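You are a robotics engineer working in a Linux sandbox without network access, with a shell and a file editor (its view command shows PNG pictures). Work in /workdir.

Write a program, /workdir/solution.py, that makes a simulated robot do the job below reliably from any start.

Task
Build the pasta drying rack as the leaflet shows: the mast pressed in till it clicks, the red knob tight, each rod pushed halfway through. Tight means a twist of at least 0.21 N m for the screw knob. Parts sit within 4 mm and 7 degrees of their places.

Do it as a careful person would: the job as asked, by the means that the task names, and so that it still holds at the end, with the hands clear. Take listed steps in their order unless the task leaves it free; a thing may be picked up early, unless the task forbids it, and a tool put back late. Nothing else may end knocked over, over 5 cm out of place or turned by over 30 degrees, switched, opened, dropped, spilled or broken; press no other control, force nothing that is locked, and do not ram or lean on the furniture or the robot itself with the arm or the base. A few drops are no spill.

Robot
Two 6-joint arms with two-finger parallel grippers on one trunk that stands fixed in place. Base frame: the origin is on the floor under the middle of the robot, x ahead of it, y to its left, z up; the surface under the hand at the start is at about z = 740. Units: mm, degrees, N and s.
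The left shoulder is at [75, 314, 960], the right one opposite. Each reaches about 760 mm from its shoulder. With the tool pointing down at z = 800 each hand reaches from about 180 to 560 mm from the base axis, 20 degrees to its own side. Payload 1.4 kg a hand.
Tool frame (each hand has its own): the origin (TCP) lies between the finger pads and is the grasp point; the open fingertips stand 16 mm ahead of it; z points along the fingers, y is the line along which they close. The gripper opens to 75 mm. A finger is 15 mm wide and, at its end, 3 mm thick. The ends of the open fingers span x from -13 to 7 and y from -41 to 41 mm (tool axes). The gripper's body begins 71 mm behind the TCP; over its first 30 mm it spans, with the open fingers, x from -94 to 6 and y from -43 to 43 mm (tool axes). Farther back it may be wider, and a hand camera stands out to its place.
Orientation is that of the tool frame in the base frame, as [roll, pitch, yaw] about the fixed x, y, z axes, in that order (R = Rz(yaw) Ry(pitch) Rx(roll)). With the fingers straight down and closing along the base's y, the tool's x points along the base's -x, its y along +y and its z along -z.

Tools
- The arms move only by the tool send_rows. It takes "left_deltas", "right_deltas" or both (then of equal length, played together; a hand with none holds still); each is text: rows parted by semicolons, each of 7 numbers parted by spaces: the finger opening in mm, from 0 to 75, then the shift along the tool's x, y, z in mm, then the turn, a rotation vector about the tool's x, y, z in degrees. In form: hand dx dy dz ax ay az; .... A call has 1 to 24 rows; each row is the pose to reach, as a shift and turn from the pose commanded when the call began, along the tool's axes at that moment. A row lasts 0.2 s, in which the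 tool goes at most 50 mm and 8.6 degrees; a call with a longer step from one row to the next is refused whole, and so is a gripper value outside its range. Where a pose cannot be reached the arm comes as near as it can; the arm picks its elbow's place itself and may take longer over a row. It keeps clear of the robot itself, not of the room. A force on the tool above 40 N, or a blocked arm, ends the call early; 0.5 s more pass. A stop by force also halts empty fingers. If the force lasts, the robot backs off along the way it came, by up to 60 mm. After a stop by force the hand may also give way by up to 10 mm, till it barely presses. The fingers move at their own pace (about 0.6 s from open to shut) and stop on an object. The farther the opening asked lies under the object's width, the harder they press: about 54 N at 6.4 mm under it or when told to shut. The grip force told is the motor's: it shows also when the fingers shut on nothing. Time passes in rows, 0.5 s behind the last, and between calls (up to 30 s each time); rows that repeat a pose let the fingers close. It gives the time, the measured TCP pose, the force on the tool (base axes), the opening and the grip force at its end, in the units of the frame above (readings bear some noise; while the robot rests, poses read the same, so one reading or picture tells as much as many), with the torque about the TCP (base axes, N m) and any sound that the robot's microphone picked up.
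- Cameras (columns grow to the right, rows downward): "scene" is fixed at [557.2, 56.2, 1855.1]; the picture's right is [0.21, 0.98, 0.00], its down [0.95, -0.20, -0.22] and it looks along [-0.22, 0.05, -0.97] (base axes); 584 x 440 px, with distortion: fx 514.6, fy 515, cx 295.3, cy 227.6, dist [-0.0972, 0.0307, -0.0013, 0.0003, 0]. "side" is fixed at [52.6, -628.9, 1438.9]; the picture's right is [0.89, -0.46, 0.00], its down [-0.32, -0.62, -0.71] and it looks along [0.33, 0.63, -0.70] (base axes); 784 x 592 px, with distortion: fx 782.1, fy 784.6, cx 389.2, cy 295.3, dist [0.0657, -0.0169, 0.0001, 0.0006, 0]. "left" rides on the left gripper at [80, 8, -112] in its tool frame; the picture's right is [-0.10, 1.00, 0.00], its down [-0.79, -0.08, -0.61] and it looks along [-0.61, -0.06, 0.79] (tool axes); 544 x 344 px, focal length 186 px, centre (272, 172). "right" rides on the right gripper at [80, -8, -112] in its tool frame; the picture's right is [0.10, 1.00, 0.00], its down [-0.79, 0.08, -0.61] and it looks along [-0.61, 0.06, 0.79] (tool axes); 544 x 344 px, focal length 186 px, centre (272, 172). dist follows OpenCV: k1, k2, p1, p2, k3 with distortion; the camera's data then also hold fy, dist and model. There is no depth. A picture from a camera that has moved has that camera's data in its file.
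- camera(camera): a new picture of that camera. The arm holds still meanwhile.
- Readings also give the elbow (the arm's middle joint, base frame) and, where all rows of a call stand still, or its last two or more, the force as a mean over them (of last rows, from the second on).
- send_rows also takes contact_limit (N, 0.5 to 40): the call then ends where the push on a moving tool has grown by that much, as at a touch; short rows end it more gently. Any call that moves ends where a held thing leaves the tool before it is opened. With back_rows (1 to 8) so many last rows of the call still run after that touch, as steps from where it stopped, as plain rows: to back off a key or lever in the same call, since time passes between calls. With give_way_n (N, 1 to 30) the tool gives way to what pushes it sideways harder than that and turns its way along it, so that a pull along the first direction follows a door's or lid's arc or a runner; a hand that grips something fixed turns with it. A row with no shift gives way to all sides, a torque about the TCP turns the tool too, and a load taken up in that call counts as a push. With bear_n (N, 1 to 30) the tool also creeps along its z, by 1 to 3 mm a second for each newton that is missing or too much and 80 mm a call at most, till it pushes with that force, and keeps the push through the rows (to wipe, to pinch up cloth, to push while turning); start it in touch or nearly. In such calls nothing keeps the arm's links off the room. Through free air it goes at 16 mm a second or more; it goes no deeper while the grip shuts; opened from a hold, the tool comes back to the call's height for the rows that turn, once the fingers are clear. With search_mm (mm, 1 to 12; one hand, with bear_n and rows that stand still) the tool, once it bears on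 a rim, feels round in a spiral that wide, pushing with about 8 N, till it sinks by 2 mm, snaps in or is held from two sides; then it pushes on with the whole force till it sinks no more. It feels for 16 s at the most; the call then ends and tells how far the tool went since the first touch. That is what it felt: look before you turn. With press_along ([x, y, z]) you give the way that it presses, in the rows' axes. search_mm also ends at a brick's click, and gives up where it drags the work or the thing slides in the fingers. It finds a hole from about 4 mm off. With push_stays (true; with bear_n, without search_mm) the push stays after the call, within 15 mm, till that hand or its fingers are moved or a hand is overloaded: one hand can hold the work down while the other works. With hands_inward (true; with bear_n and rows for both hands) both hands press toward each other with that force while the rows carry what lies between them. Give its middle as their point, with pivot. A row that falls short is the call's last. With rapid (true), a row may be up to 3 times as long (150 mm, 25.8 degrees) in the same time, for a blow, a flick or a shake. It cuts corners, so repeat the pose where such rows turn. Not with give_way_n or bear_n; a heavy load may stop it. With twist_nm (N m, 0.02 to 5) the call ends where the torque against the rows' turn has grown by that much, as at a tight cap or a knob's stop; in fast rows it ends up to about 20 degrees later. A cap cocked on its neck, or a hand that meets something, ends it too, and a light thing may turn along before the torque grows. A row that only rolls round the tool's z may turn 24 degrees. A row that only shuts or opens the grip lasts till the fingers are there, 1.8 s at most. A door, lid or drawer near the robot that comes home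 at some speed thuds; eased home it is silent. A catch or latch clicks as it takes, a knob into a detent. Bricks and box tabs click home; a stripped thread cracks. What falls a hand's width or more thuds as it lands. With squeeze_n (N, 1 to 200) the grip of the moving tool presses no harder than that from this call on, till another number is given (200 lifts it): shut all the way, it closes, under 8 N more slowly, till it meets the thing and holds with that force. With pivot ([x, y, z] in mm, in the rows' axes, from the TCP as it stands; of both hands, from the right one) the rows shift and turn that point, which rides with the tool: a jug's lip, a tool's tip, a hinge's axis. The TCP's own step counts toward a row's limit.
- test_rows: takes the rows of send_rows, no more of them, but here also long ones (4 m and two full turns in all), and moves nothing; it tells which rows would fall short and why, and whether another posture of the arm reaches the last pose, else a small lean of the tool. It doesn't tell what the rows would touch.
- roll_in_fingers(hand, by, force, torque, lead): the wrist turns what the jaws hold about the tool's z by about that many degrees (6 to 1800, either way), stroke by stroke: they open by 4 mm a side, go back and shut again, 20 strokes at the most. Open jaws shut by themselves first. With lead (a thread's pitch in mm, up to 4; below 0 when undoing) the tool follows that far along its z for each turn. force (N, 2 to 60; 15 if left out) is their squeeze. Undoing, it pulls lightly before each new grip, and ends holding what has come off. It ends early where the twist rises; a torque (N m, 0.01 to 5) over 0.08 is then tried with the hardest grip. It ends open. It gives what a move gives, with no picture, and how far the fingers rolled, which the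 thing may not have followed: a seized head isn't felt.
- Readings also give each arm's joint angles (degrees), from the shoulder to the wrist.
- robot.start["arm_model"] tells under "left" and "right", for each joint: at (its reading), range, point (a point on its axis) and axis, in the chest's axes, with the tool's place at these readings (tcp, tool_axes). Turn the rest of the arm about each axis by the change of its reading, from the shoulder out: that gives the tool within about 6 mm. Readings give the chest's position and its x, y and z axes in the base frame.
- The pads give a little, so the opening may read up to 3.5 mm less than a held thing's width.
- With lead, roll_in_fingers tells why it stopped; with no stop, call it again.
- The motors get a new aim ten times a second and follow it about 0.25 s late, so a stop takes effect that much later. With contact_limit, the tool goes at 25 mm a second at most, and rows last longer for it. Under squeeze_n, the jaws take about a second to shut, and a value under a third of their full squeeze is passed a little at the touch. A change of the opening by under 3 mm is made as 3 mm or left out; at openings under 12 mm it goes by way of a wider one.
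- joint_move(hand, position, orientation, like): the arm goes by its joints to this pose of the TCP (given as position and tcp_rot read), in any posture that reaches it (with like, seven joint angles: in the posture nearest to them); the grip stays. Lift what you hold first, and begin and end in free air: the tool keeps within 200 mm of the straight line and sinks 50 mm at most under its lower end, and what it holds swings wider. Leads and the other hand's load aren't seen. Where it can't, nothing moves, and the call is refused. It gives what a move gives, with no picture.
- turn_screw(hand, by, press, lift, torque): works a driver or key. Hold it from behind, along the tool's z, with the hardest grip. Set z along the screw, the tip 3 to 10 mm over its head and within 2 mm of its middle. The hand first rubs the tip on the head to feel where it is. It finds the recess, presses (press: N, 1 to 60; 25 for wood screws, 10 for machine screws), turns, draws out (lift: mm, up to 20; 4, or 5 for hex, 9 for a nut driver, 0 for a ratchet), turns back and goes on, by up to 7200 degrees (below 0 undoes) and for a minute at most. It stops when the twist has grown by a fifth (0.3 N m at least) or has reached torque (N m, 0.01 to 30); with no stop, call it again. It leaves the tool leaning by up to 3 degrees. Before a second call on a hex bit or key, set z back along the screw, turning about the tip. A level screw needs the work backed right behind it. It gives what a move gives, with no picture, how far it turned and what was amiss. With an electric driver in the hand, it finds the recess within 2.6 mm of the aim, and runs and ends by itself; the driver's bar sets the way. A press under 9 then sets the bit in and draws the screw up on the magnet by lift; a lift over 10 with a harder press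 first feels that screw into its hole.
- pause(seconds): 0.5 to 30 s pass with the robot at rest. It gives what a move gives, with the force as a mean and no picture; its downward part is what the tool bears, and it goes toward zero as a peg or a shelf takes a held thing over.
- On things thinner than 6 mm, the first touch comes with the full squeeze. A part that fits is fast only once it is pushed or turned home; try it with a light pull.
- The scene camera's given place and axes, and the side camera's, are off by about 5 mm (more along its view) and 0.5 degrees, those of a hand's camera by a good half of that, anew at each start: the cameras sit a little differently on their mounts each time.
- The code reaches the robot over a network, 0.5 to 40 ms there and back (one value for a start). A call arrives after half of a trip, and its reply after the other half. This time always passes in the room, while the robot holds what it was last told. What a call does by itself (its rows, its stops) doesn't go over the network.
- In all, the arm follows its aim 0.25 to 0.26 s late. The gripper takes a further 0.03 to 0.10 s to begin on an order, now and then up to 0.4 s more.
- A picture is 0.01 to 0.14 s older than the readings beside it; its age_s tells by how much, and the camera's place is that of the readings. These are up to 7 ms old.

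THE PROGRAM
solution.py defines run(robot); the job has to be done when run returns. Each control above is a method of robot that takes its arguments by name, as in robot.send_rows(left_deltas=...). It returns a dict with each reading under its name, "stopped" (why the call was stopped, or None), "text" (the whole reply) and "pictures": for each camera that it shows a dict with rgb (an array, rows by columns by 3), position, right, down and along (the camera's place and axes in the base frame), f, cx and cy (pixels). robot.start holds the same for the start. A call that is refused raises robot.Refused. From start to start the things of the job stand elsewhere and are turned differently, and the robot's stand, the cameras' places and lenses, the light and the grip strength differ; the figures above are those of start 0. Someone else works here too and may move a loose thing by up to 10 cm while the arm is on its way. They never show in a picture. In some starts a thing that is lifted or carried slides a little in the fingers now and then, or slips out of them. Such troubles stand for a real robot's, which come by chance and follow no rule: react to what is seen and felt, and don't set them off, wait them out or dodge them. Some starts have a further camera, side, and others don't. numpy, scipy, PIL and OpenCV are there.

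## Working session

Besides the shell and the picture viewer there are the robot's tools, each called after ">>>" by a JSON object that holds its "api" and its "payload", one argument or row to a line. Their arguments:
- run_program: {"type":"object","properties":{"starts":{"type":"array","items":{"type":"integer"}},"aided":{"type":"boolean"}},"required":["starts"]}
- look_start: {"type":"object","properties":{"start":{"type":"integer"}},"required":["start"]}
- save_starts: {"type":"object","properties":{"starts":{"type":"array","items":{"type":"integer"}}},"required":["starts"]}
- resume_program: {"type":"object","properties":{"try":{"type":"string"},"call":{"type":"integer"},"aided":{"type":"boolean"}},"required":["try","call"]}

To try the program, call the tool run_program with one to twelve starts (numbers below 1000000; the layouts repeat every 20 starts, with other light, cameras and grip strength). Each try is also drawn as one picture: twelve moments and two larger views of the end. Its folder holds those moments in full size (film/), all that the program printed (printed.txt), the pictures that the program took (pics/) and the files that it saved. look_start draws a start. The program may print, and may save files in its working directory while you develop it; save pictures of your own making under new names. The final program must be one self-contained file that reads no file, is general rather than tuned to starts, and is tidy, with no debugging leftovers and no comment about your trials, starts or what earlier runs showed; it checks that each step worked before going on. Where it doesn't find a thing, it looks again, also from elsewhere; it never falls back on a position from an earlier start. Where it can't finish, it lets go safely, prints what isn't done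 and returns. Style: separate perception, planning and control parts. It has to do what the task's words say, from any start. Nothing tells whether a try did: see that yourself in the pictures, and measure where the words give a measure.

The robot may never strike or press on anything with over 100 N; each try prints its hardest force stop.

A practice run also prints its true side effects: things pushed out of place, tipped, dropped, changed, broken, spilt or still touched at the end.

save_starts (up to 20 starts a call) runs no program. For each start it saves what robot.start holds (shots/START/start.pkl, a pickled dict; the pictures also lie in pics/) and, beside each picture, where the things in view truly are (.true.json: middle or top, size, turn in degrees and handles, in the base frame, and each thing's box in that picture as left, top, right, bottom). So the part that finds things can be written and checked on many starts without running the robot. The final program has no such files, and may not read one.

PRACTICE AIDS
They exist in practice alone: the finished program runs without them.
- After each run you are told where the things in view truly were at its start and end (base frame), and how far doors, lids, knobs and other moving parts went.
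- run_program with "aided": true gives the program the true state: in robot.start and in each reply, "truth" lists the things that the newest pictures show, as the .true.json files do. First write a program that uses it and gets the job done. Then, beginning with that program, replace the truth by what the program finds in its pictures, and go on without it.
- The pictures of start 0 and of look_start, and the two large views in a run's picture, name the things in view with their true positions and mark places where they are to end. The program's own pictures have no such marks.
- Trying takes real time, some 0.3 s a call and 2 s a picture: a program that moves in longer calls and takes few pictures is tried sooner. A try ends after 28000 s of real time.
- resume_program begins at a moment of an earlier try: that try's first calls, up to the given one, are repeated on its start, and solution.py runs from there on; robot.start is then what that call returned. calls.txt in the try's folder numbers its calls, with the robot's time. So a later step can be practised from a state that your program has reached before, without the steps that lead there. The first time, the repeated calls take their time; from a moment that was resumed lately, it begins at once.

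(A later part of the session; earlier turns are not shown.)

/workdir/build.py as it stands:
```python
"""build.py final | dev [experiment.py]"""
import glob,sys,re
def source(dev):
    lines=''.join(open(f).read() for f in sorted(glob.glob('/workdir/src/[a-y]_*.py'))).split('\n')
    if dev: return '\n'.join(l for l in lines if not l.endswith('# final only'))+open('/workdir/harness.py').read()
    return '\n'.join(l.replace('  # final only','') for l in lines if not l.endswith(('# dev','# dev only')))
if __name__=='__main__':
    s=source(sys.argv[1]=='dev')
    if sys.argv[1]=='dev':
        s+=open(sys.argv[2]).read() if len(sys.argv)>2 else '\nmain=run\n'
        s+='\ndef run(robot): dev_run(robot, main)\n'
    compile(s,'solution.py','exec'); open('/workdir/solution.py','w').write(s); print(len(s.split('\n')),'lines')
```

```bash
cd /workdir && cat src/e_*.py; cat tmp/dry.py; cat harness.py
```

```text
# =====================================================================================
# Perception: finding parts that lie on the table
# =====================================================================================

CELL = 3.0
WHOLE_TABLE = (90.0, -850.0), (1080.0, 850.0)
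LYING_SIGMA = np.array([6, 6, 0.15, 0.1, 0.1, 8])


@functools.cache
def probes(lie):
    """Points round a lying part's footprint (less the mast's steel stud), just inside and just outside it: (sector, point, xy)."""
    half = int(lie.size[:2].max() / 2) + 12
    footprint = np.zeros((2 * half + 1, 2 * half + 1), np.uint8)
    for solid in SHAPES[lie.kind].solids[:-1 if lie.kind == "mast" else None]:
        corners = np.round(place(lie.pose, solid.corners)[:, :2] + half).astype(np.int32)
        cv2.fillConvexPoly(footprint, cv2.convexHull(corners), 1)
    rings = []
    for image, gap in ((footprint, 3.5), (1 - footprint, 5.0)):
        ring = np.argwhere(np.abs(cv2.distanceTransform(image, cv2.DIST_L2, 5) - gap - 0.5) <= 0.5)[:, ::-1] - half
        length, width = lie.size[:2] / 2
        at_end = np.abs(ring[:, 0]) - length > np.abs(ring[:, 1]) - width - 1
        quarter = 2 + (ring[:, 0] > 0) + 2 * (ring[:, 1] > 0)
        sector = np.where(at_end, ring[:, 0] > 0, quarter)
        if lie.kind == "mast":
            sector = np.where((ring[:, 0] < ring[:, 0].min() + 9) | (ring[:, 0] > ring[:, 0].max() - 9), ring[:, 0] > 0, quarter)
        members = [ring[sector == k] for k in range(6)]
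        members = [m[np.argsort(np.arctan2(*(m - m.mean(0) * 0.5).T))] for m in members]
        rings.append(np.array([m[((np.arange(6) + 0.5) * len(m) / 6).astype(int)] for m in members]))
    return rings


class TopView:
    """A picture laid flat at several heights over a part of the table, less what known things hide."""

    def __init__(self, picture, known, window=WHOLE_TABLE):
        self.picture, self.known, self.origin = picture, list(known), np.array(window[0])
        self.grid = np.stack(np.meshgrid(*(np.arange(low, high, CELL) for low, high in zip(*window)), indexing="ij"), -1)
        coarse = np.stack(np.meshgrid(*(np.arange(1.0, size, 3) for size in picture.size)), -1)
        eye, spots = picture.pose[:3, 3], picture.on_plane(coarse, TABLE_Z)
        spots = eye + unit(spots - eye) * np.minimum(np.linalg.norm(spots - eye, axis=1), 2500)[:, None]
        small = [body for body in known if body.kind != "leaflet"]
        masks = hidden(eye, spots, picture.screens + [b for b in known if b.kind == "leaflet"], 3), hidden(eye, spots, small, 1)
        self.screened, self.taken = (cv2.resize(mask.reshape(coarse.shape[:2]).astype(np.float32), tuple(picture.size))
                                     for mask in masks)
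        self._pixels = {}

    def flat(self, image, height):
        if height not in self._pixels:
            pixels, inside = self.picture.project(np.dstack([self.grid, np.full(self.grid.shape[:2], height)]))
            self._pixels[height] = np.where(inside[..., None], pixels, -9).astype(np.float32)
        return cv2.remap(image, self._pixels[height], None, cv2.INTER_LINEAR)

    def mat(self):
        return self.flat(self.picture.likeness(MAT) * (1 - self.screened), TABLE_Z)

    def table_span(self):
        """The least and the greatest x and y of the largest stretch of table top; None if there is none."""
        mat = cv2.morphologyEx((self.mat() > 0.6).astype(np.uint8), cv2.MORPH_OPEN, np.ones((7, 7)))
        labels = cv2.connectedComponents(cv2.dilate(mat | (self.flat(self.screened, TABLE_Z) > 0.5), np.ones((9, 9))))[1]
        if not mat.any():
            return None
        cells = np.argwhere(mat & (labels == np.bincount(labels[mat > 0]).argmax()))
        return self.origin + CELL * np.percentile(cells, (0.05, 99.95), axis=0)

    def leaflet(self, table):
        """The leaflet, by its white sheet with the table top before it and beside it; None if it doesn't show."""
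        mat, paper = (self.picture.likeness(material) * (1 - self.screened) for material in (MAT, MARBLE))
        pad, across = 100, np.linspace(-200, 200, 21)
        floor, sheet = np.pad(self.flat(mat - paper, TABLE_Z), pad), np.pad(self.flat(paper - mat, TABLE_Z + 10), pad)
        cells = np.argwhere((np.roll(floor, 3, 0) > 0.4) & (np.roll(sheet, -4, 0) > 0.3))
        ahead = self.origin[0] + CELL * (cells[:, 0] - pad)
        cells = cells[(table[0, 0] + 200 < ahead) & (ahead < table[1, 0] - 90)]
        best = 0.9, None
        for yaw in np.arange(-30, 31, 1.5) if len(cells) else ():
            def mean(image, forward, aside):
                spots = np.stack(np.broadcast_arrays(forward, aside), -1) @ rot_z(yaw)[:2, :2].T
                return image[tuple((cells[:, None] + np.round(spots / CELL).astype(int)).transpose(2, 0, 1))].mean(1)
            score = mean(floor, -7, across) + mean(sheet, 13, across) + 0.3 * mean(floor, 8, np.array([-240, -224, 224, 240]))
            if score.max() > best[0]:
                best = score.max(), shift(*self.origin + CELL * (cells[score.argmax()] - pad), TABLE_Z) @ rot_z(yaw)
        return None if best[1] is None else Body("leaflet", best[1] @ rot_y(30))

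    def candidates(self, lie, count):
        """The places and turns at which the lie fits the colours best: (score, x, y, yaw)."""
        like = self.picture.likeness(SHAPES[lie.kind].material) * (1 - self.screened) * (1 - self.taken)
        low, middle, high = (self.flat(like, height) for height in lie.heights)
        unseen = 1 - self.flat(1 - self.screened, lie.heights[1])
        inside = cv2.GaussianBlur(middle, (0, 0), 0.4) + 0.3 * unseen
        outside = np.minimum(low, high) + 0.15 * unseen
        likely = cv2.dilate(middle, np.ones((7, 7) if lie.size[1] > 20 and lie.size[2] > 10 else (3, 3))) > 0.5
        likely &= cv2.blur(self.mat(), (int(lie.size[1] / CELL) + 25,) * 2) > 0.08
        cells = np.argwhere(likely)
        if not len(cells):
            return []
        pad = int(lie.size[:2].max() / CELL)
        inside, outside = np.pad(inside, pad), np.pad(outside, pad)
        strides = np.array([inside.shape[1], 1])
        index, inside, outside = (cells + pad) @ strides, inside.ravel(), outside.ravel()
        best, best_yaw = np.zeros(len(cells)), np.zeros(len(cells))
        for yaw in np.arange(0, max(lie.period, 1), min(15, 540 / lie.size[0])):
            within, without = (np.round(ring @ rot_z(yaw)[:2, :2].T / CELL).astype(int) @ strides for ring in probes(lie))
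            hopeful = np.flatnonzero(inside[index[:, None] + within[:, 3]].mean(1) > 0.45)
            at = index[hopeful, None, None]
            sectors = inside[at + within].mean(2) - outside[at + without].mean(2)
            score = 0.65 * sectors.mean(1) + 0.35 * sectors.min(1)
            better = score > best[hopeful]
            best[hopeful[better]], best_yaw[hopeful[better]] = score[better], yaw
        found, places = [], self.origin + cells * CELL
        while len(found) < count and best.max() > 0.52:
            k = best.argmax()
            found.append((best[k], *places[k], best_yaw[k]))
            off = np.abs((places - places[k]) @ rot_z(best_yaw[k])[:2, :2])
            best[(off < lie.size[:2] / 2 + 8).all(1)] = 0
        return found

    def check(self, lie, pose):
        """Fits one candidate to the edges. Gives it, and how well its edges were found."""
        estimator, body = Estimator(), Body(lie.kind, pose)
        estimator.restart(body, pose, LYING_SIGMA, axes=shift(*body.middle))
        picture = self.picture.frozen()
        reach = int(np.clip(5 * picture.focal[0] / np.linalg.norm(body.middle - picture.pose[:3, 3]), 3, 8))
        edges = estimator.fit([picture], [body], self.known, (reach, 2))[0]
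        share, count = edges.support()
        whole = Edges(picture.bare(), [body]).outline.sum()
        holes = edges.misses(0.7)[1][edges.inner] > 0.06
        share *= min(1, count / max(0.6 * whole, 8))
        return body.at(body.pose), share, holes.mean() if len(holes) > 3 else 0.8, self._filling(body)

    def _filling(self, body):
        """How well the body's colour fills its outline and how far the table top shows round it."""
        picture, eye = self.picture, self.picture.pose[:3, 3]
        corners = picture.project(place(body.pose, body.shape.corners))[0]
        low, high = np.maximum(corners.min(0) - 6, 0), np.minimum(corners.max(0) + 6, picture.size)
        if (high - low).min() < 3:
            return 0.0
        stride = max(1.0, np.sqrt(np.prod(high - low) / 4000))
        pixels = np.stack(np.meshgrid(*(np.arange(a, b, stride) for a, b in zip(low, high))), -1)
        covered = hidden(eye, eye + 3000 * unit(picture.rays(pixels)), [body], 0).reshape(pixels.shape[:2]).astype(np.uint8)
        near, far = (cv2.dilate(covered, np.ones((n, n))) for n in (3, 7))
        plain = 1 - np.maximum(lookup(self.screened, pixels), lookup(self.taken, pixels))
        alike, mat = (lookup(picture.likeness(material), pixels) for material in (body.shape.material, MAT))
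        holed = np.maximum(alike, 0.8 * (1 - mat) * ramp(lookup(picture.light, pixels), 4.2, 3.8))
        shares = [(like * area * plain).sum() / ((area * plain).sum() + 1)
                  for like, area in ((holed, covered), (np.maximum(mat, 0.5 * (1 - alike)), far - near))]
        return shares[0] * shares[1]


def overlap(a, b):
    """Whether two bodies take up the same room."""
    for one, other in ((a, b), (b, a)):
        points = np.vstack([solid.middle + (solid.corners - solid.middle) * share for solid in one.shape.solids
                            for share in np.linspace(0, 0.9, 10)])
        points = place(inverse(other.pose) @ one.pose, points)
        if min(solid.clearance(points).min() for solid in other.shape.solids) < -3:
            return True
    return False


def find_parts(picture, kinds, known, window=WHOLE_TABLE, any_lie=False):
    """Finds as many as it can of the kinds, which may repeat. Gives (body, lie) for each."""
    kinds, found = list(kinds), []
    while kinds:
        view, offers = TopView(picture, known + [body for body, _ in found], window), []
        for lie in LIES:
            if lie.kind in kinds and (lie.usual or any_lie):
                for score, *spot in view.candidates(lie, kinds.count(lie.kind) + 1):
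                    body, share, holes, filling = view.check(lie, lie.at(*spot))
                    note('   offer', lie.kind, lie.usual, body.middle, np.array([score, share, holes, filling]), level=2)  # dev
                    if share > 0.8 and holes > 0.72 and filling > 0.55:
                        offers.append((score + share + filling + 0.3 * holes + 0.05 * lie.usual, body, lie))
        before = len(found)
        for _, body, lie in sorted(offers, key=lambda offer: -offer[0]):
            if body.kind in kinds and not any(overlap(body, other) for other in known + [b for b, _ in found]):
                kinds.remove(body.kind)
                found.append((body, lie))
        if len(found) == before:
            break
    return found
# kinematic dry run of the whole job on true places: finds planning failures
from dev import *
import time, traceback
Dev.pics=False; Dev.level=0; G['save_state']=lambda *a,**k:None
VERB=os.environ.get('V')
def dry(s,stop=99):
    st,j,tr=shot(s); w=j.fitter; b=w.bench; out=[]; T=time.process_time()
    for a in w.arms: a.hand.set_motors(a.hand.motors_for(FOLDED+((60 if a.side=='left' else -60),0,0,0,0,0)))
    st2=shot(s)[1].fitter; st2.bench.map_table(st2.rig.picture('scene',st['pictures']['scene'])); b.table,b.leaflet=st2.bench.table,st2.bench.leaflet
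    if s%20 in (1,7): b.leaflet=Body('leaflet',shift(575,-80,740)@rot_y(30))
    things=[]
    for f in glob.glob(f'/workdir/shots/{s}/pics/*.true.json'):
        d=json.load(open(f))
        for t in truth_bodies(d['things'] if isinstance(d,dict) else d):
            if not any(np.linalg.norm(t.middle-u.middle)<5 for u in things): things.append(t)
    for t in things:
        b.parts.append(t); b.lay(t,[l for l in LIES if l.kind==t.kind][0],t.pose if t.kind not in('mast','rod') else t.pose)
        if t.kind in ('mast','rod'): pass
    rods=b.loose('rod'); mid=np.mean([r.middle for r in rods],0); b.rest=Body('rod rest',shift(*mid[:2],TABLE_Z)@rot_z(heading(rods[0].pose[:3,2])+90))
    if b.missing: out.append('MISSING %s'%b.missing)
    def say(*a): 
        out.append(' '.join('%.0f'%x if isinstance(x,float) else str(x) for x in a))
        if VERB: print('   ',out[-1],flush=True)
    def follow(a,wp,*x,**k):
        wp=np.array(wp).reshape(-1,6)
        if np.isnan(wp).any(): raise Setback('out of reach (nan)')
        if a.hand.leeway(wp).min()<-0.5: say('!limit',[f.name for f in traceback.extract_stack()[-4:-1]],a.hand.leeway(wp).min())
        a.hand.set_motors(a.hand.motors_for(wp[-1])); a.hand.set_motors(a.hand.motors_for(wp[-1])); a.hand.opening=a.opening or a.hand.opening
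    Arm.follow=follow; Arm.slacken=lambda a:None; Arm.trim=lambda a,p,*x,**k: follow(a,[a.hand.angles_for(p)])
    def opening(a,o): a.opening=o; a.hand.opening=o or 30
    Arm.set_opening=opening
    def close_on(w,a,tool,width,name): follow(a,[a.hand.angles_for(tool)]); a.opening=0; a.hand.opening=width
    Worker.close_on=close_on; Worker.confirm=lambda *a:True; Worker.inspect=lambda *a:True; Worker.survey=lambda *a:None; Worker.look_round=lambda w,*a,**k:[w.park(a) for a in w.arms if not a.held]
    Bench.observe=lambda *a,**k:[]; Bench.foresee=lambda b,arm,angles,joint,p:np.arange(len(p))*1.0+1
    def nt(*a,level=1):
        if a[0]=='take': say('take',a[1][:6],a[2][0],a[3])
        elif a[0]=='approach': say('->',a[2][0],a[3],'stop%.0f'%a[5] if a[5]>1 else '')
        elif a[0]=='goal': say('goal',a[1].round(),a[2],'from',a[4][:2].round(),a[5],a[6],a[7] and '%.0f %s'%a[7])
        elif a[0]=='set down': say('SET',a[3][:2].round())
        elif a[0]=='stroke': say('stroke',a[1][0],a[3],a[4][0]-a[4][1])
        elif str(a[0]).startswith('SETBACK'): say('\n   ',*a)
    G['note']=nt
    def press(w,a,joint,ws): w.advance(a,joint,5); w.release(a,joint,ws)
    Fitter.press=press; Fitter.draw_tight=lambda *a:0.5; Fitter.run_down=lambda w,a,knob,s: setattr(knob,'offset',shift(0,0,-1)@knob.offset) or True
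    if not hasattr(Worker,'drag0'): Worker.drag0=Worker.drag
    Worker.drag=lambda w,p,d:(say('DRAG',p.kind,p.middle[:2].round(),d.way[:2].round(),d.score),w.drag0(p,d))
    G['TRIES']=2; G['print']=lambda *a:say('\n   ',*a)
    if stop<99:
        steps=list(j.steps())[:stop]; j.steps=lambda: steps
    try: j.do()
    except Exception: say(traceback.format_exc())
    print(s,'cpu %.0f'%(time.process_time()-T),' | '.join(out).replace('| ->','->'),flush=True)
    return j
if __name__=='__main__':
    for s in map(int,sys.argv[1:]): dry(s)


# ---- development harness (not part of the final program) ----
import builtins, pickle, traceback, time, os, io, sys
np.set_printoptions(precision=2, suppress=True, linewidth=220, formatter={'float': lambda v: '%.2f' % v})
class _Dev:
    log = None; robot = None; calls = []; traces = []; level = 1; pics = True; snaps = True; n = 0; t = 0; start = None
def note(*a, level=1):
    if level <= _Dev.level:
        builtins.print('%4d %6.1f' % (_Dev.n, _Dev.t), *[('%.2f' % v if isinstance(v, float) else str(v).replace('np.float64', '')) for v in a], file=_Dev.log or sys.stdout, flush=True)
def show(edges, estimator):
    p = edges.picture; name = getattr(p, 'tag', 'x')
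    if len(edges):
        note('  pic', name, 'sup %.2f/%d' % edges.support(), ' '.join('%s:%.2f/%d' % (b.kind[:5], *edges.support(b)) for b in edges.bodies if edges.support(b)[1] > 5 and edges.support(b)[0] < .8))
    if _Dev.pics:
        s = 2; im = cv2.resize((255 * (p.rgb / 255) ** 0.75).astype(np.uint8)[:, :, ::-1], None, fx=s, fy=s, interpolation=cv2.INTER_CUBIC)
        if len(edges):
            trust = edges.misses(0.7)[1]
            for u, o, w in zip(p.project(edges.points())[0], edges.outline, trust):
                cv2.circle(im, tuple(np.round(((u + 0.5) * s - 0.5) * 16).astype(int)), 12, (0, 0, 255) if o and w < .1 else (0, 255, 255) if o else (255, 0, 255), -1, cv2.LINE_AA, 4)
        os.makedirs('fit', exist_ok=True); cv2.imwrite('fit/%s.jpg' % name, im, [1, 88])
def trace(arm, start, wanted, free):
    _Dev.traces.append((_Dev.n, arm.side, start, wanted, arm.hand.motors, arm.aim, arm.ways, free, arm.held and arm.held.kind, arm.carrying(arm.hand.angles)))
class _Robot:
    def __init__(s, robot): s.r = robot; s.start = robot.start; s.Refused = robot.Refused
    def __getattr__(s, name):
        def call(**k):
            o = getattr(s.r, name)(**k); _Dev.n += 1; _Dev.t = o.get('t', _Dev.t); _Dev.calls.append((name, k, o))
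            if o.get('stopped') or 'short' in o['text']: note('!!', ' | '.join(l for l in o['text'].split('\n') if 'stop' in l or 'short' in l))
            for l in o['text'].split('\n'):
                if any(w in l for w in ('sound', 'heard', 'click', 'thud', 'crack')): note('SOUND', l, [k for k in o if not k.startswith(('left', 'right', 'chest'))])
            return o
        return call
_picture = Rig.picture
def _tagged(self, name, data=None):
    p = _picture(self, name, data); p.tag = '%04d_%s' % (_Dev.n, name); return p
Rig.picture = _tagged
def _shared():
    return {**{'shape' + k: v for k, v in SHAPES.items()}, **{'lie%d' % k: v for k, v in enumerate(LIES)}, 'stand': STAND}
def save_state(job, name, quiet=False):
    ids = {id(v): k for k, v in _shared().items()}
    class P(pickle.Pickler):
        def persistent_id(s, o):
            if isinstance(o, _Robot) or type(o).__name__ == 'Replay': return 'robot'
            if isinstance(o, type) and globals().get(o.__name__) is o: return 'class:' + o.__name__
            return ids.get(id(o))
    os.makedirs('st', exist_ok=True)
    with open(('st/%s.pkl' if quiet else 'state_%s.pkl') % name, 'wb') as f: P(f).dump((job, _Dev.n))
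    if not quiet: note('STATE', name, 'call', _Dev.n)
def load_state(path, robot):
    table = {**_shared(), 'robot': robot}
    class U(pickle.Unpickler):
        def persistent_load(s, k): return globals()[k[6:]] if k.startswith('class:') else table[k]
    job, _Dev.n = U(open(path, 'rb')).load(); return job
def _snap(cls, name):
    inner = getattr(cls, name)
    def outer(self, *a, **k):
        if _Dev.log and _Dev.snaps: save_state((self, name, a, k), '%04d_%s' % (_Dev.n, name), True)
        return inner(self, *a, **k)
    setattr(cls, name, outer)
for _n in ('inspect', 'confirm'): _snap(Worker, _n)
def dev_run(robot, main):
    _Dev.log = open('log.txt', 'w'); t = time.process_time(); w = time.time()
    try: main(_Robot(robot))
    except BaseException: note(traceback.format_exc()); builtins.print('CRASH', traceback.format_exc()[-300:])
    note('END cpu %.0f real %.0f' % (time.process_time() - t, time.time() - w))
    pickle.dump((robot.start, _Dev.calls), open('log.pkl', 'wb')); open('first.txt', 'w').write(str(_Dev.n - len(_Dev.calls) + 1)); pickle.dump(_Dev.traces, open('traces.pkl', 'wb'))
```

```bash
cd /workdir && python3 build.py dev && (./py tmp/dry.py 0 1 2 3 4 5 6 7 8 9 > tmp/dry_a.txt 2>&1 & ./py tmp/dry.py 10 11 12 13 14 15 16 17 18 19 > tmp/dry_b.txt 2>&1; wait); cat tmp/dry_a.txt tmp/dry_b.txt | cut -c1-1100
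```

```text
2891 lines
0 cpu 26 take mast l -11 -> l -7  | goal [350.00 20.00] -89 from [339.00 57.00] -92 [] -9 right | take short  l -11 | SET [390.00 194.00] | take short  r -6 -> r -3  | take spacer l -12 -> l -9 stop15 | take medium l -9 -> l -6 stop15 | take spacer l -14 -> l -8  | take long b l -10 -> l -4  | take collar l -12 -> l -10  | take knob r -6 -> r -3  | stroke l 44 120 | take rod l -20 -> l -2  | take rod r -7 -> r -2  | take rod r -17 -> r -9  | take rod r -8 -> r -1  | take rod r -13 -> r -6  | take rod r -8 -> r -1  | 
    The rack is built.
1 cpu 3 take mast l -17 -> l -13  | goal [350.00 20.00] 91 from [286.00 -90.00] 95 [] -8 left | 
    SETBACK at 'put the short block on': the short block can't be gripped 4 ['attempt', 'stack_up', 'mount', 'fetch'] | 
    SETBACK at 'put the short block on': the short block can't be gripped 4 ['attempt', 'stack_up', 'mount', 'fetch'] | 
    Not done: put the short block on; put the spacer on; put the medium block on; put the spacer on; put the long block on; put the collar on; set the knob on; tighten the knob; push rod 1 through the short block; push rod 2 through the short block; push rod 1 through the medium block; push rod 2 through the medium block; push rod 1 through the long block; push rod 2 through the long block
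2 cpu 11 take mast l -18 -> l -15  | goal [350.00 20.00] 91 from [421.00 -57.00] 72 [] -8 right | 
    SETBACK at 'set the rack within reach': no clear path to fold the arm 5 ['attempt', 'place_rack', 'slide', 'go', 'park'] | goal [350.00 20.00] 91 from [421.00 -57.00] 72 [] -8 right | 
    SETBACK at 'set the rack within reach': no clear path to fold the arm 5 ['attempt', 'place_rack', 'slide', 'go', 'park'] | 
    Not done: set the rack within reach; put the short block on; put the spacer on; put the medium block on; put the spacer on; put the long block on; put the collar on; set the knob on; tighten the knob; push rod 1 through the short block; push rod 2 through the short block; push rod 1 through the medium block; push rod 2 through the medium block; push rod 1 through the long block; push rod 2 through the long block
3 cpu 17 take mast l -15 -> l -12  | goal [370.00 40.00] 95 from [559.00 -19.00] 107 ['knob'] -9 left | take knob l -3 | SET [530.00 300.00] | take short  l -8 -> l -5  | take spacer r -13 -> r -10 stop15 | take medium l -10 -> l -7  | take spacer l -18 -> l -12  | take long b l -6 -> l -3  | take collar l -12 -> l -10  | take knob l -5 -> l -3  | stroke l 44 120 | take rod l -19 -> l -13  | 
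    SETBACK at 'push rod 1 through the short block': no clear path 5 ['attempt', 'thread_rod', 'mount', 'approach', 'go'] -> l -13  | take rod r -8 -> r -3  | take rod r -18 -> r -10  | take rod r -6 -> r -1  | take rod r -13 -> r -7  | take rod r -8 -> r -1  | 
    The rack is built.
4 cpu 4 take mast l -15 -> l -10  | goal [370.00 40.00] -85 from [421.00 24.00] -82 [] -9 left | 
    SETBACK at 'set the rack within reach': no clear path 4 ['attempt', 'place_rack', 'slide', 'go'] | goal [370.00 40.00] -85 from [421.00 24.00] -82 [] -9 left | 
    SETBACK at 'set the rack within reach': no clear path 4 ['attempt', 'place_rack', 'slide', 'go'] | 
    Not done: set the rack within reach; put the short block on; put the spacer on; put the medium block on; put the spacer on; put the long block on; put the collar on; set the knob on; tighten the knob; push rod 1 through the short block; push rod 2 through the short block; push rod 1 through the medium block; push rod 2 through the medium block; push rod 1 through the long block; push rod 2 through the long block
5 cpu 22 take mast l -34 -> l -24  | goal [390.00 40.00] 7 from [499.00 -106.00] -26 [] -8 right | take short  r -17 -> r -13  | take spacer l -12 -> l -9 stop15 | take medium l -6 -> l -2  | DRAG spacer [746.00 84.00] [-105.00 33.00] -28 | take spacer l -15 -> l -8  | take long b l -8 -> l -3  | take collar l -12 -> l -10  | take knob r -6 -> r -3  | stroke l 48 120 | take rod l -26 | SET [396.00 329.00] | take rod l -7 -> l -1  | take rod r -8 -> r -3  | take rod r -10 -> r -2  | take rod r -6 -> r -1  | take rod r -9 -> r -2  | take rod r -7 -> r -0  | 
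    The rack is built.
6 cpu 20 take mast l -19 -> l -15  | goal [390.00 40.00] 7 from [583.00 -31.00] 2 ['short block', 'knob'] -9 right | take short  r -10 | SET [361.00 180.00] | take knob l -2 | SET [495.00 300.00] | take short  l -12 -> l -3  | take spacer l -12 -> l -9 stop15 | take medium l -6 -> l -2  | take spacer l -14 -> l -9  | take long b l -7 -> l -3  | take collar l -12 -> l -10  | take knob l -5 -> l -3  | stroke l 48 120 | take rod r -24 -> r -16  | take rod r -8 -> r -3  | take rod r -10 -> r -2  | take rod r -6 -> r -1  | take rod r -7 -> r -2  | take rod r -7 -> r -0  | 
    The rack is built.
7 cpu 4 take mast l -9 -> l -5  | goal [350.00 20.00] -179 from [381.00 -48.00] -178 [] -9 left | 
    SETBACK at 'set the rack within reach': no clear path 4 ['attempt', 'place_rack', 'slide', 'go'] | goal [350.00 20.00] -179 from [381.00 -48.00] -178 [] -9 left | 
    SETBACK at 'set the rack within reach': no clear path 4 ['attempt', 'place_rack', 'slide', 'go'] | 
    Not done: set the rack within reach; put the short block on; put the spacer on; put the medium block on; put the spacer on; put the long block on; put the collar on; set the knob on; tighten the knob; push rod 1 through the short block; push rod 2 through the short block; push rod 1 through the medium block; push rod 2 through the medium block; push rod 1 through the long block; push rod 2 through the long block
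8 cpu 22 take mast l -9 -> l -5  | goal [390.00 40.00] 97 from [447.00 33.00] 106 [] -8 left | take short  l -7 -> l -3  | take spacer l -12 -> l -9 stop15 | take medium l -13 -> l -4  | take long b l -4 | SET [512.00 309.00] | take spacer l -27 | SET [390.00 500.00] | take spacer l -11 -> l -8  | take long b l -7 -> l -3  | take collar l -12 -> l -10  | take knob r -6 -> r -4  | stroke l 48 120 | take rod l -12 -> l -5  | take rod r -18 -> r -9  | take rod r -13 -> r -6  | take rod r -6 -> r -1  | take rod r -12 -> r -5  | take rod l -18 | 
    SETBACK at 'push rod 2 through the long block': no clear path 6 ['attempt', 'thread_rod', 'mount', 'fetch', 'take', 'go'] | take rod l -18 | 
    SETBACK at 'push rod 2 through the long block': no clear path 6 ['attempt', 'thread_rod', 'mount', 'fetch', 'take', 'go'] | 
    Not done: push rod 2 through the long block
9 cpu 18 take mast l -18 -> l -14  | goal [390.00 20.00] 5 from [488.00 -90.00] 10 ['collar'] -9 left | take collar l -2 | SET [505.00 300.00] | take short  l -8 -> l -5  | take spacer l -13 -> l -10 stop15 | take medium r -6 -> r -1  | take spacer l -15 -> l -6  | take long b l -11 -> l -4  | take collar l -12 -> l -10  | take knob l -5 -> l -3  | stroke l 48 120 | take rod r -42 -> r -22  | take rod r -8 -> r -3  | take rod r -10 -> r -3  | take rod r -6 -> r -1  | take rod r -11 -> r -3  | take rod r -7 -> r -0  | 
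    The rack is built.
10 cpu 28 take mast l -22 -> l -17  | goal [370.00 40.00] -85 from [470.00 76.00] -101 ['medium block'] -8 right | take medium l -4 | SET [479.00 294.00] | take short  l -7 -> l -3  | take spacer l -12 -> l -9 stop15 | take medium l -12 -> l -9  | take spacer l -13 -> l -8  | take long b l -8 -> l -3  | take collar l -12 -> l -10  | take knob r -6 -> r -3  | stroke l 44 120 | take rod l -9 | SET [351.00 404.00] | take rod l -7 -> l -1  | take rod r -8 -> r -2  | take rod r -12 -> r -5  | take rod l -7 -> l -1  | take rod r -15 -> r -6  | take rod r -9 -> r -0  | 
    The rack is built.
11 cpu 18 take mast l -27 -> l -22  | goal [410.00 20.00] 6 from [598.00 -76.00] -37 ['knob'] -7 left | take knob l -3 | SET [504.00 300.00] | take short  l -14 -> l -6  | take spacer l -13 -> l -7  | DRAG medium block [697.00 266.00] [-102.00 -41.00] -12 | take medium l -10 -> l -4  | take spacer l -13 -> l -9  | take long b l -8 -> l -4  | take collar l -12 -> l -10  | take knob l -5 -> l -3  | stroke l 44 112 | take rod r -17 -> r -11  | 
    SETBACK at 'push rod 1 through the short block': no clear path 5 ['attempt', 'thread_rod', 'mount', 'approach', 'go'] -> r -11  | 
    SETBACK at 'push rod 1 through the short block': no clear path 5 ['attempt', 'thread_rod', 'mount', 'approach', 'go'] | SET [416.00 -145.00] | 
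    Not done: push rod 1 through the short block; push rod 2 through the short block; push rod 1 through the medium block; push rod 2 through the medium block; push rod 1 through the long block; push rod 2 through the long block
12 cpu 27 take mast l -21 -> l -16  | goal [390.00 40.00] -173 from [531.00 -51.00] 174 ['medium block', 'knob'] -9 right | take medium l -6 | SET [461.00 380.00] | take knob l -4 | SET [501.00 260.00] | take short  l -10 -> l -5  | take spacer l -12 -> l -9 stop15 | take medium l -6 -> l -2  | take spacer l -11 -> l -8  | take long b l -7 -> l -3  | take collar l -12 -> l -10  | take knob l -5 -> l -3  | stroke l 48 120 | take rod l -12 | SET [410.00 403.00] | take rod l -7 -> l -1  | take rod r -8 -> r -3  | take rod r -10 -> r -2  | take rod r -6 -> r -1  | take rod r -7 -> r -2  | take rod r -7 -> r -0  | 
    The rack is built.
13 cpu 6 take mast l -15 -> l -9  | goal [330.00 0.00] -3 from [375.00 -97.00] -5 [] -9 left | 
    SETBACK at 'set the rack within reach': no clear path 4 ['attempt', 'place_rack', 'slide', 'go'] | goal [330.00 0.00] -3 from [375.00 -97.00] -5 [] -9 left | 
    SETBACK at 'set the rack within reach': no clear path 4 ['attempt', 'place_rack', 'slide', 'go'] | 
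    Not done: set the rack within reach; put the short block on; put the spacer on; put the medium block on; put the spacer on; put the long block on; put the collar on; set the knob on; tighten the knob; push rod 1 through the short block; push rod 2 through the short block; push rod 1 through the medium block; push rod 2 through the medium block; push rod 1 through the long block; push rod 2 through the long block
14 cpu 12 take mast l -14 -> l -11  | goal [370.00 40.00] 5 from [364.00 63.00] 10 [] -9 left | take short  l -18 -> l -12 stop15 | take spacer l -12 -> l -9 stop15 | take medium l -6 -> l -2  | take spacer l -12 | SET [470.00 344.00] | take spacer l -10 -> l -7  | take long b l -8 -> l -4  | take collar l -12 -> l -10  | DRAG knob [194.00 -6.00] [1.00 60.00] -56 | 
    SETBACK at 'set the knob on': the knob can't be gripped 4 ['attempt', 'set_knob', 'mount', 'fetch'] | 
    SETBACK at 'set the knob on': the knob can't be gripped 4 ['attempt', 'set_knob', 'mount', 'fetch'] | 
    Not done: set the knob on; tighten the knob; push rod 1 through the short block; push rod 2 through the short block; push rod 1 through the medium block; push rod 2 through the medium block; push rod 1 through the long block; push rod 2 through the long block
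15 cpu 25 take mast l -24 -> l -21  | goal [350.00 0.00] 89 from [539.00 -101.00] 48 [] -9 right | take short  l -14 -> l -5  | take spacer l -12 -> l -9 stop15 | take medium l -12 -> l -9  | take spacer l -17 -> l -9  | take long b l -14 -> l -8  | take collar l -12 -> l -10  | take knob r -6 -> r -3  | stroke l 48 120 | take rod r -16 -> r -9  | take rod r -7 -> r -2  | take rod r -10 -> r -3  | take rod r -6 -> r -1  | take rod r -44 -> r -37  | take rod r -8 -> r -1  | 
    The rack is built.
16 cpu 27 DRAG mast [569.00 134.00] [-46.00 -39.00] -9 | take mast l -41 -> l -24  | goal [410.00 40.00] -82 from [477.00 -34.00] -123 [] -8 left | take short  l -15 -> l -7  | take spacer l -12 -> l -10 stop15 | take medium l -7 -> l -2  | take spacer l -11 -> l -8  | take long b l -7 -> l -3  | take collar l -12 -> l -10  | take knob r -6 -> r -3  | stroke l 48 120 | take rod r -16 -> r -11  | take rod r -8 -> r -1  | take rod r -11 -> r -4  | take rod r -6 -> r -1  | take rod r -8 -> r -1  | take rod r -7 -> r -0  | 
    The rack is built.
17 cpu 12 take mast l -33 -> l -13  | goal [370.00 40.00] -85 from [356.00 77.00] -119 [] -9 right | 
    SETBACK at 'set the rack within reach': no clear path to fold the arm 5 ['attempt', 'place_rack', 'slide', 'go', 'park'] | goal [370.00 40.00] -85 from [356.00 77.00] -119 [] -9 right | 
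    SETBACK at 'set the rack within reach': no clear path to fold the arm 5 ['attempt', 'place_rack', 'slide', 'go', 'park'] | 
    Not done: set the rack within reach; put the short block on; put the spacer on; put the medium block on; put the spacer on; put the long block on; put the collar on; set the knob on; tighten the knob; push rod 1 through the short block; push rod 2 through the short block; push rod 1 through the medium block; push rod 2 through the medium block; push rod 1 through the long block; push rod 2 through the long block
18 cpu 38 take mast l -24 -> l -10  | goal [370.00 0.00] 1 from [464.00 -103.00] -2 [] -9 left | take short  l -23 -> l -6  | take spacer l -12 -> l -10 stop15 | take medium l -20 -> l -13 stop30 | take spacer r -13 -> r -6  | take long b r -8 -> r -4  | take collar l -12 -> l -10  | take knob l -5 -> l -3  | stroke r 48 120 | take rod r -9 | SET [262.00 157.00] | take rod l -7 -> l -1  | take rod r -8 -> r -0  | take rod r -10 -> r -3  | take rod r -6 -> r -1  | take rod r -11 | SET [317.00 235.00] | take rod l -6 -> l -0  | take rod r -7 -> r -0  | 
    The rack is built.
19 cpu 17 take mast l -17 -> l -11  | goal [350.00 20.00] -179 from [472.00 31.00] 170 ['long block'] -9 right | take long b l -4 | SET [497.00 266.00] | take short  r -13 -> r -3  | take spacer l -12 -> l -9 stop15 | take medium l -14 -> l -8 stop15 | take spacer l -11 -> l -7  | take long b l -6 -> l -3  | take collar l -12 -> l -10  | take knob r -9 -> r -3  | stroke l 44 120 | take rod r -23 -> r -16  | take rod r -7 -> r -0  | take rod r -14 -> r -6  | take rod r -8 -> r -1  | 
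    SETBACK at 'push rod 2 through the medium block': no clear path 5 ['attempt', 'thread_rod', 'mount', 'approach', 'go'] -> r -1  | 
    SETBACK at 'push rod 2 through the medium block': no clear path 5 ['attempt', 'thread_rod', 'mount', 'approach', 'go'] | SET [490.00 -241.00] | 
    Not done: push rod 2 through the medium block; push rod 1 through the long block; push rod 2 through the long block
```

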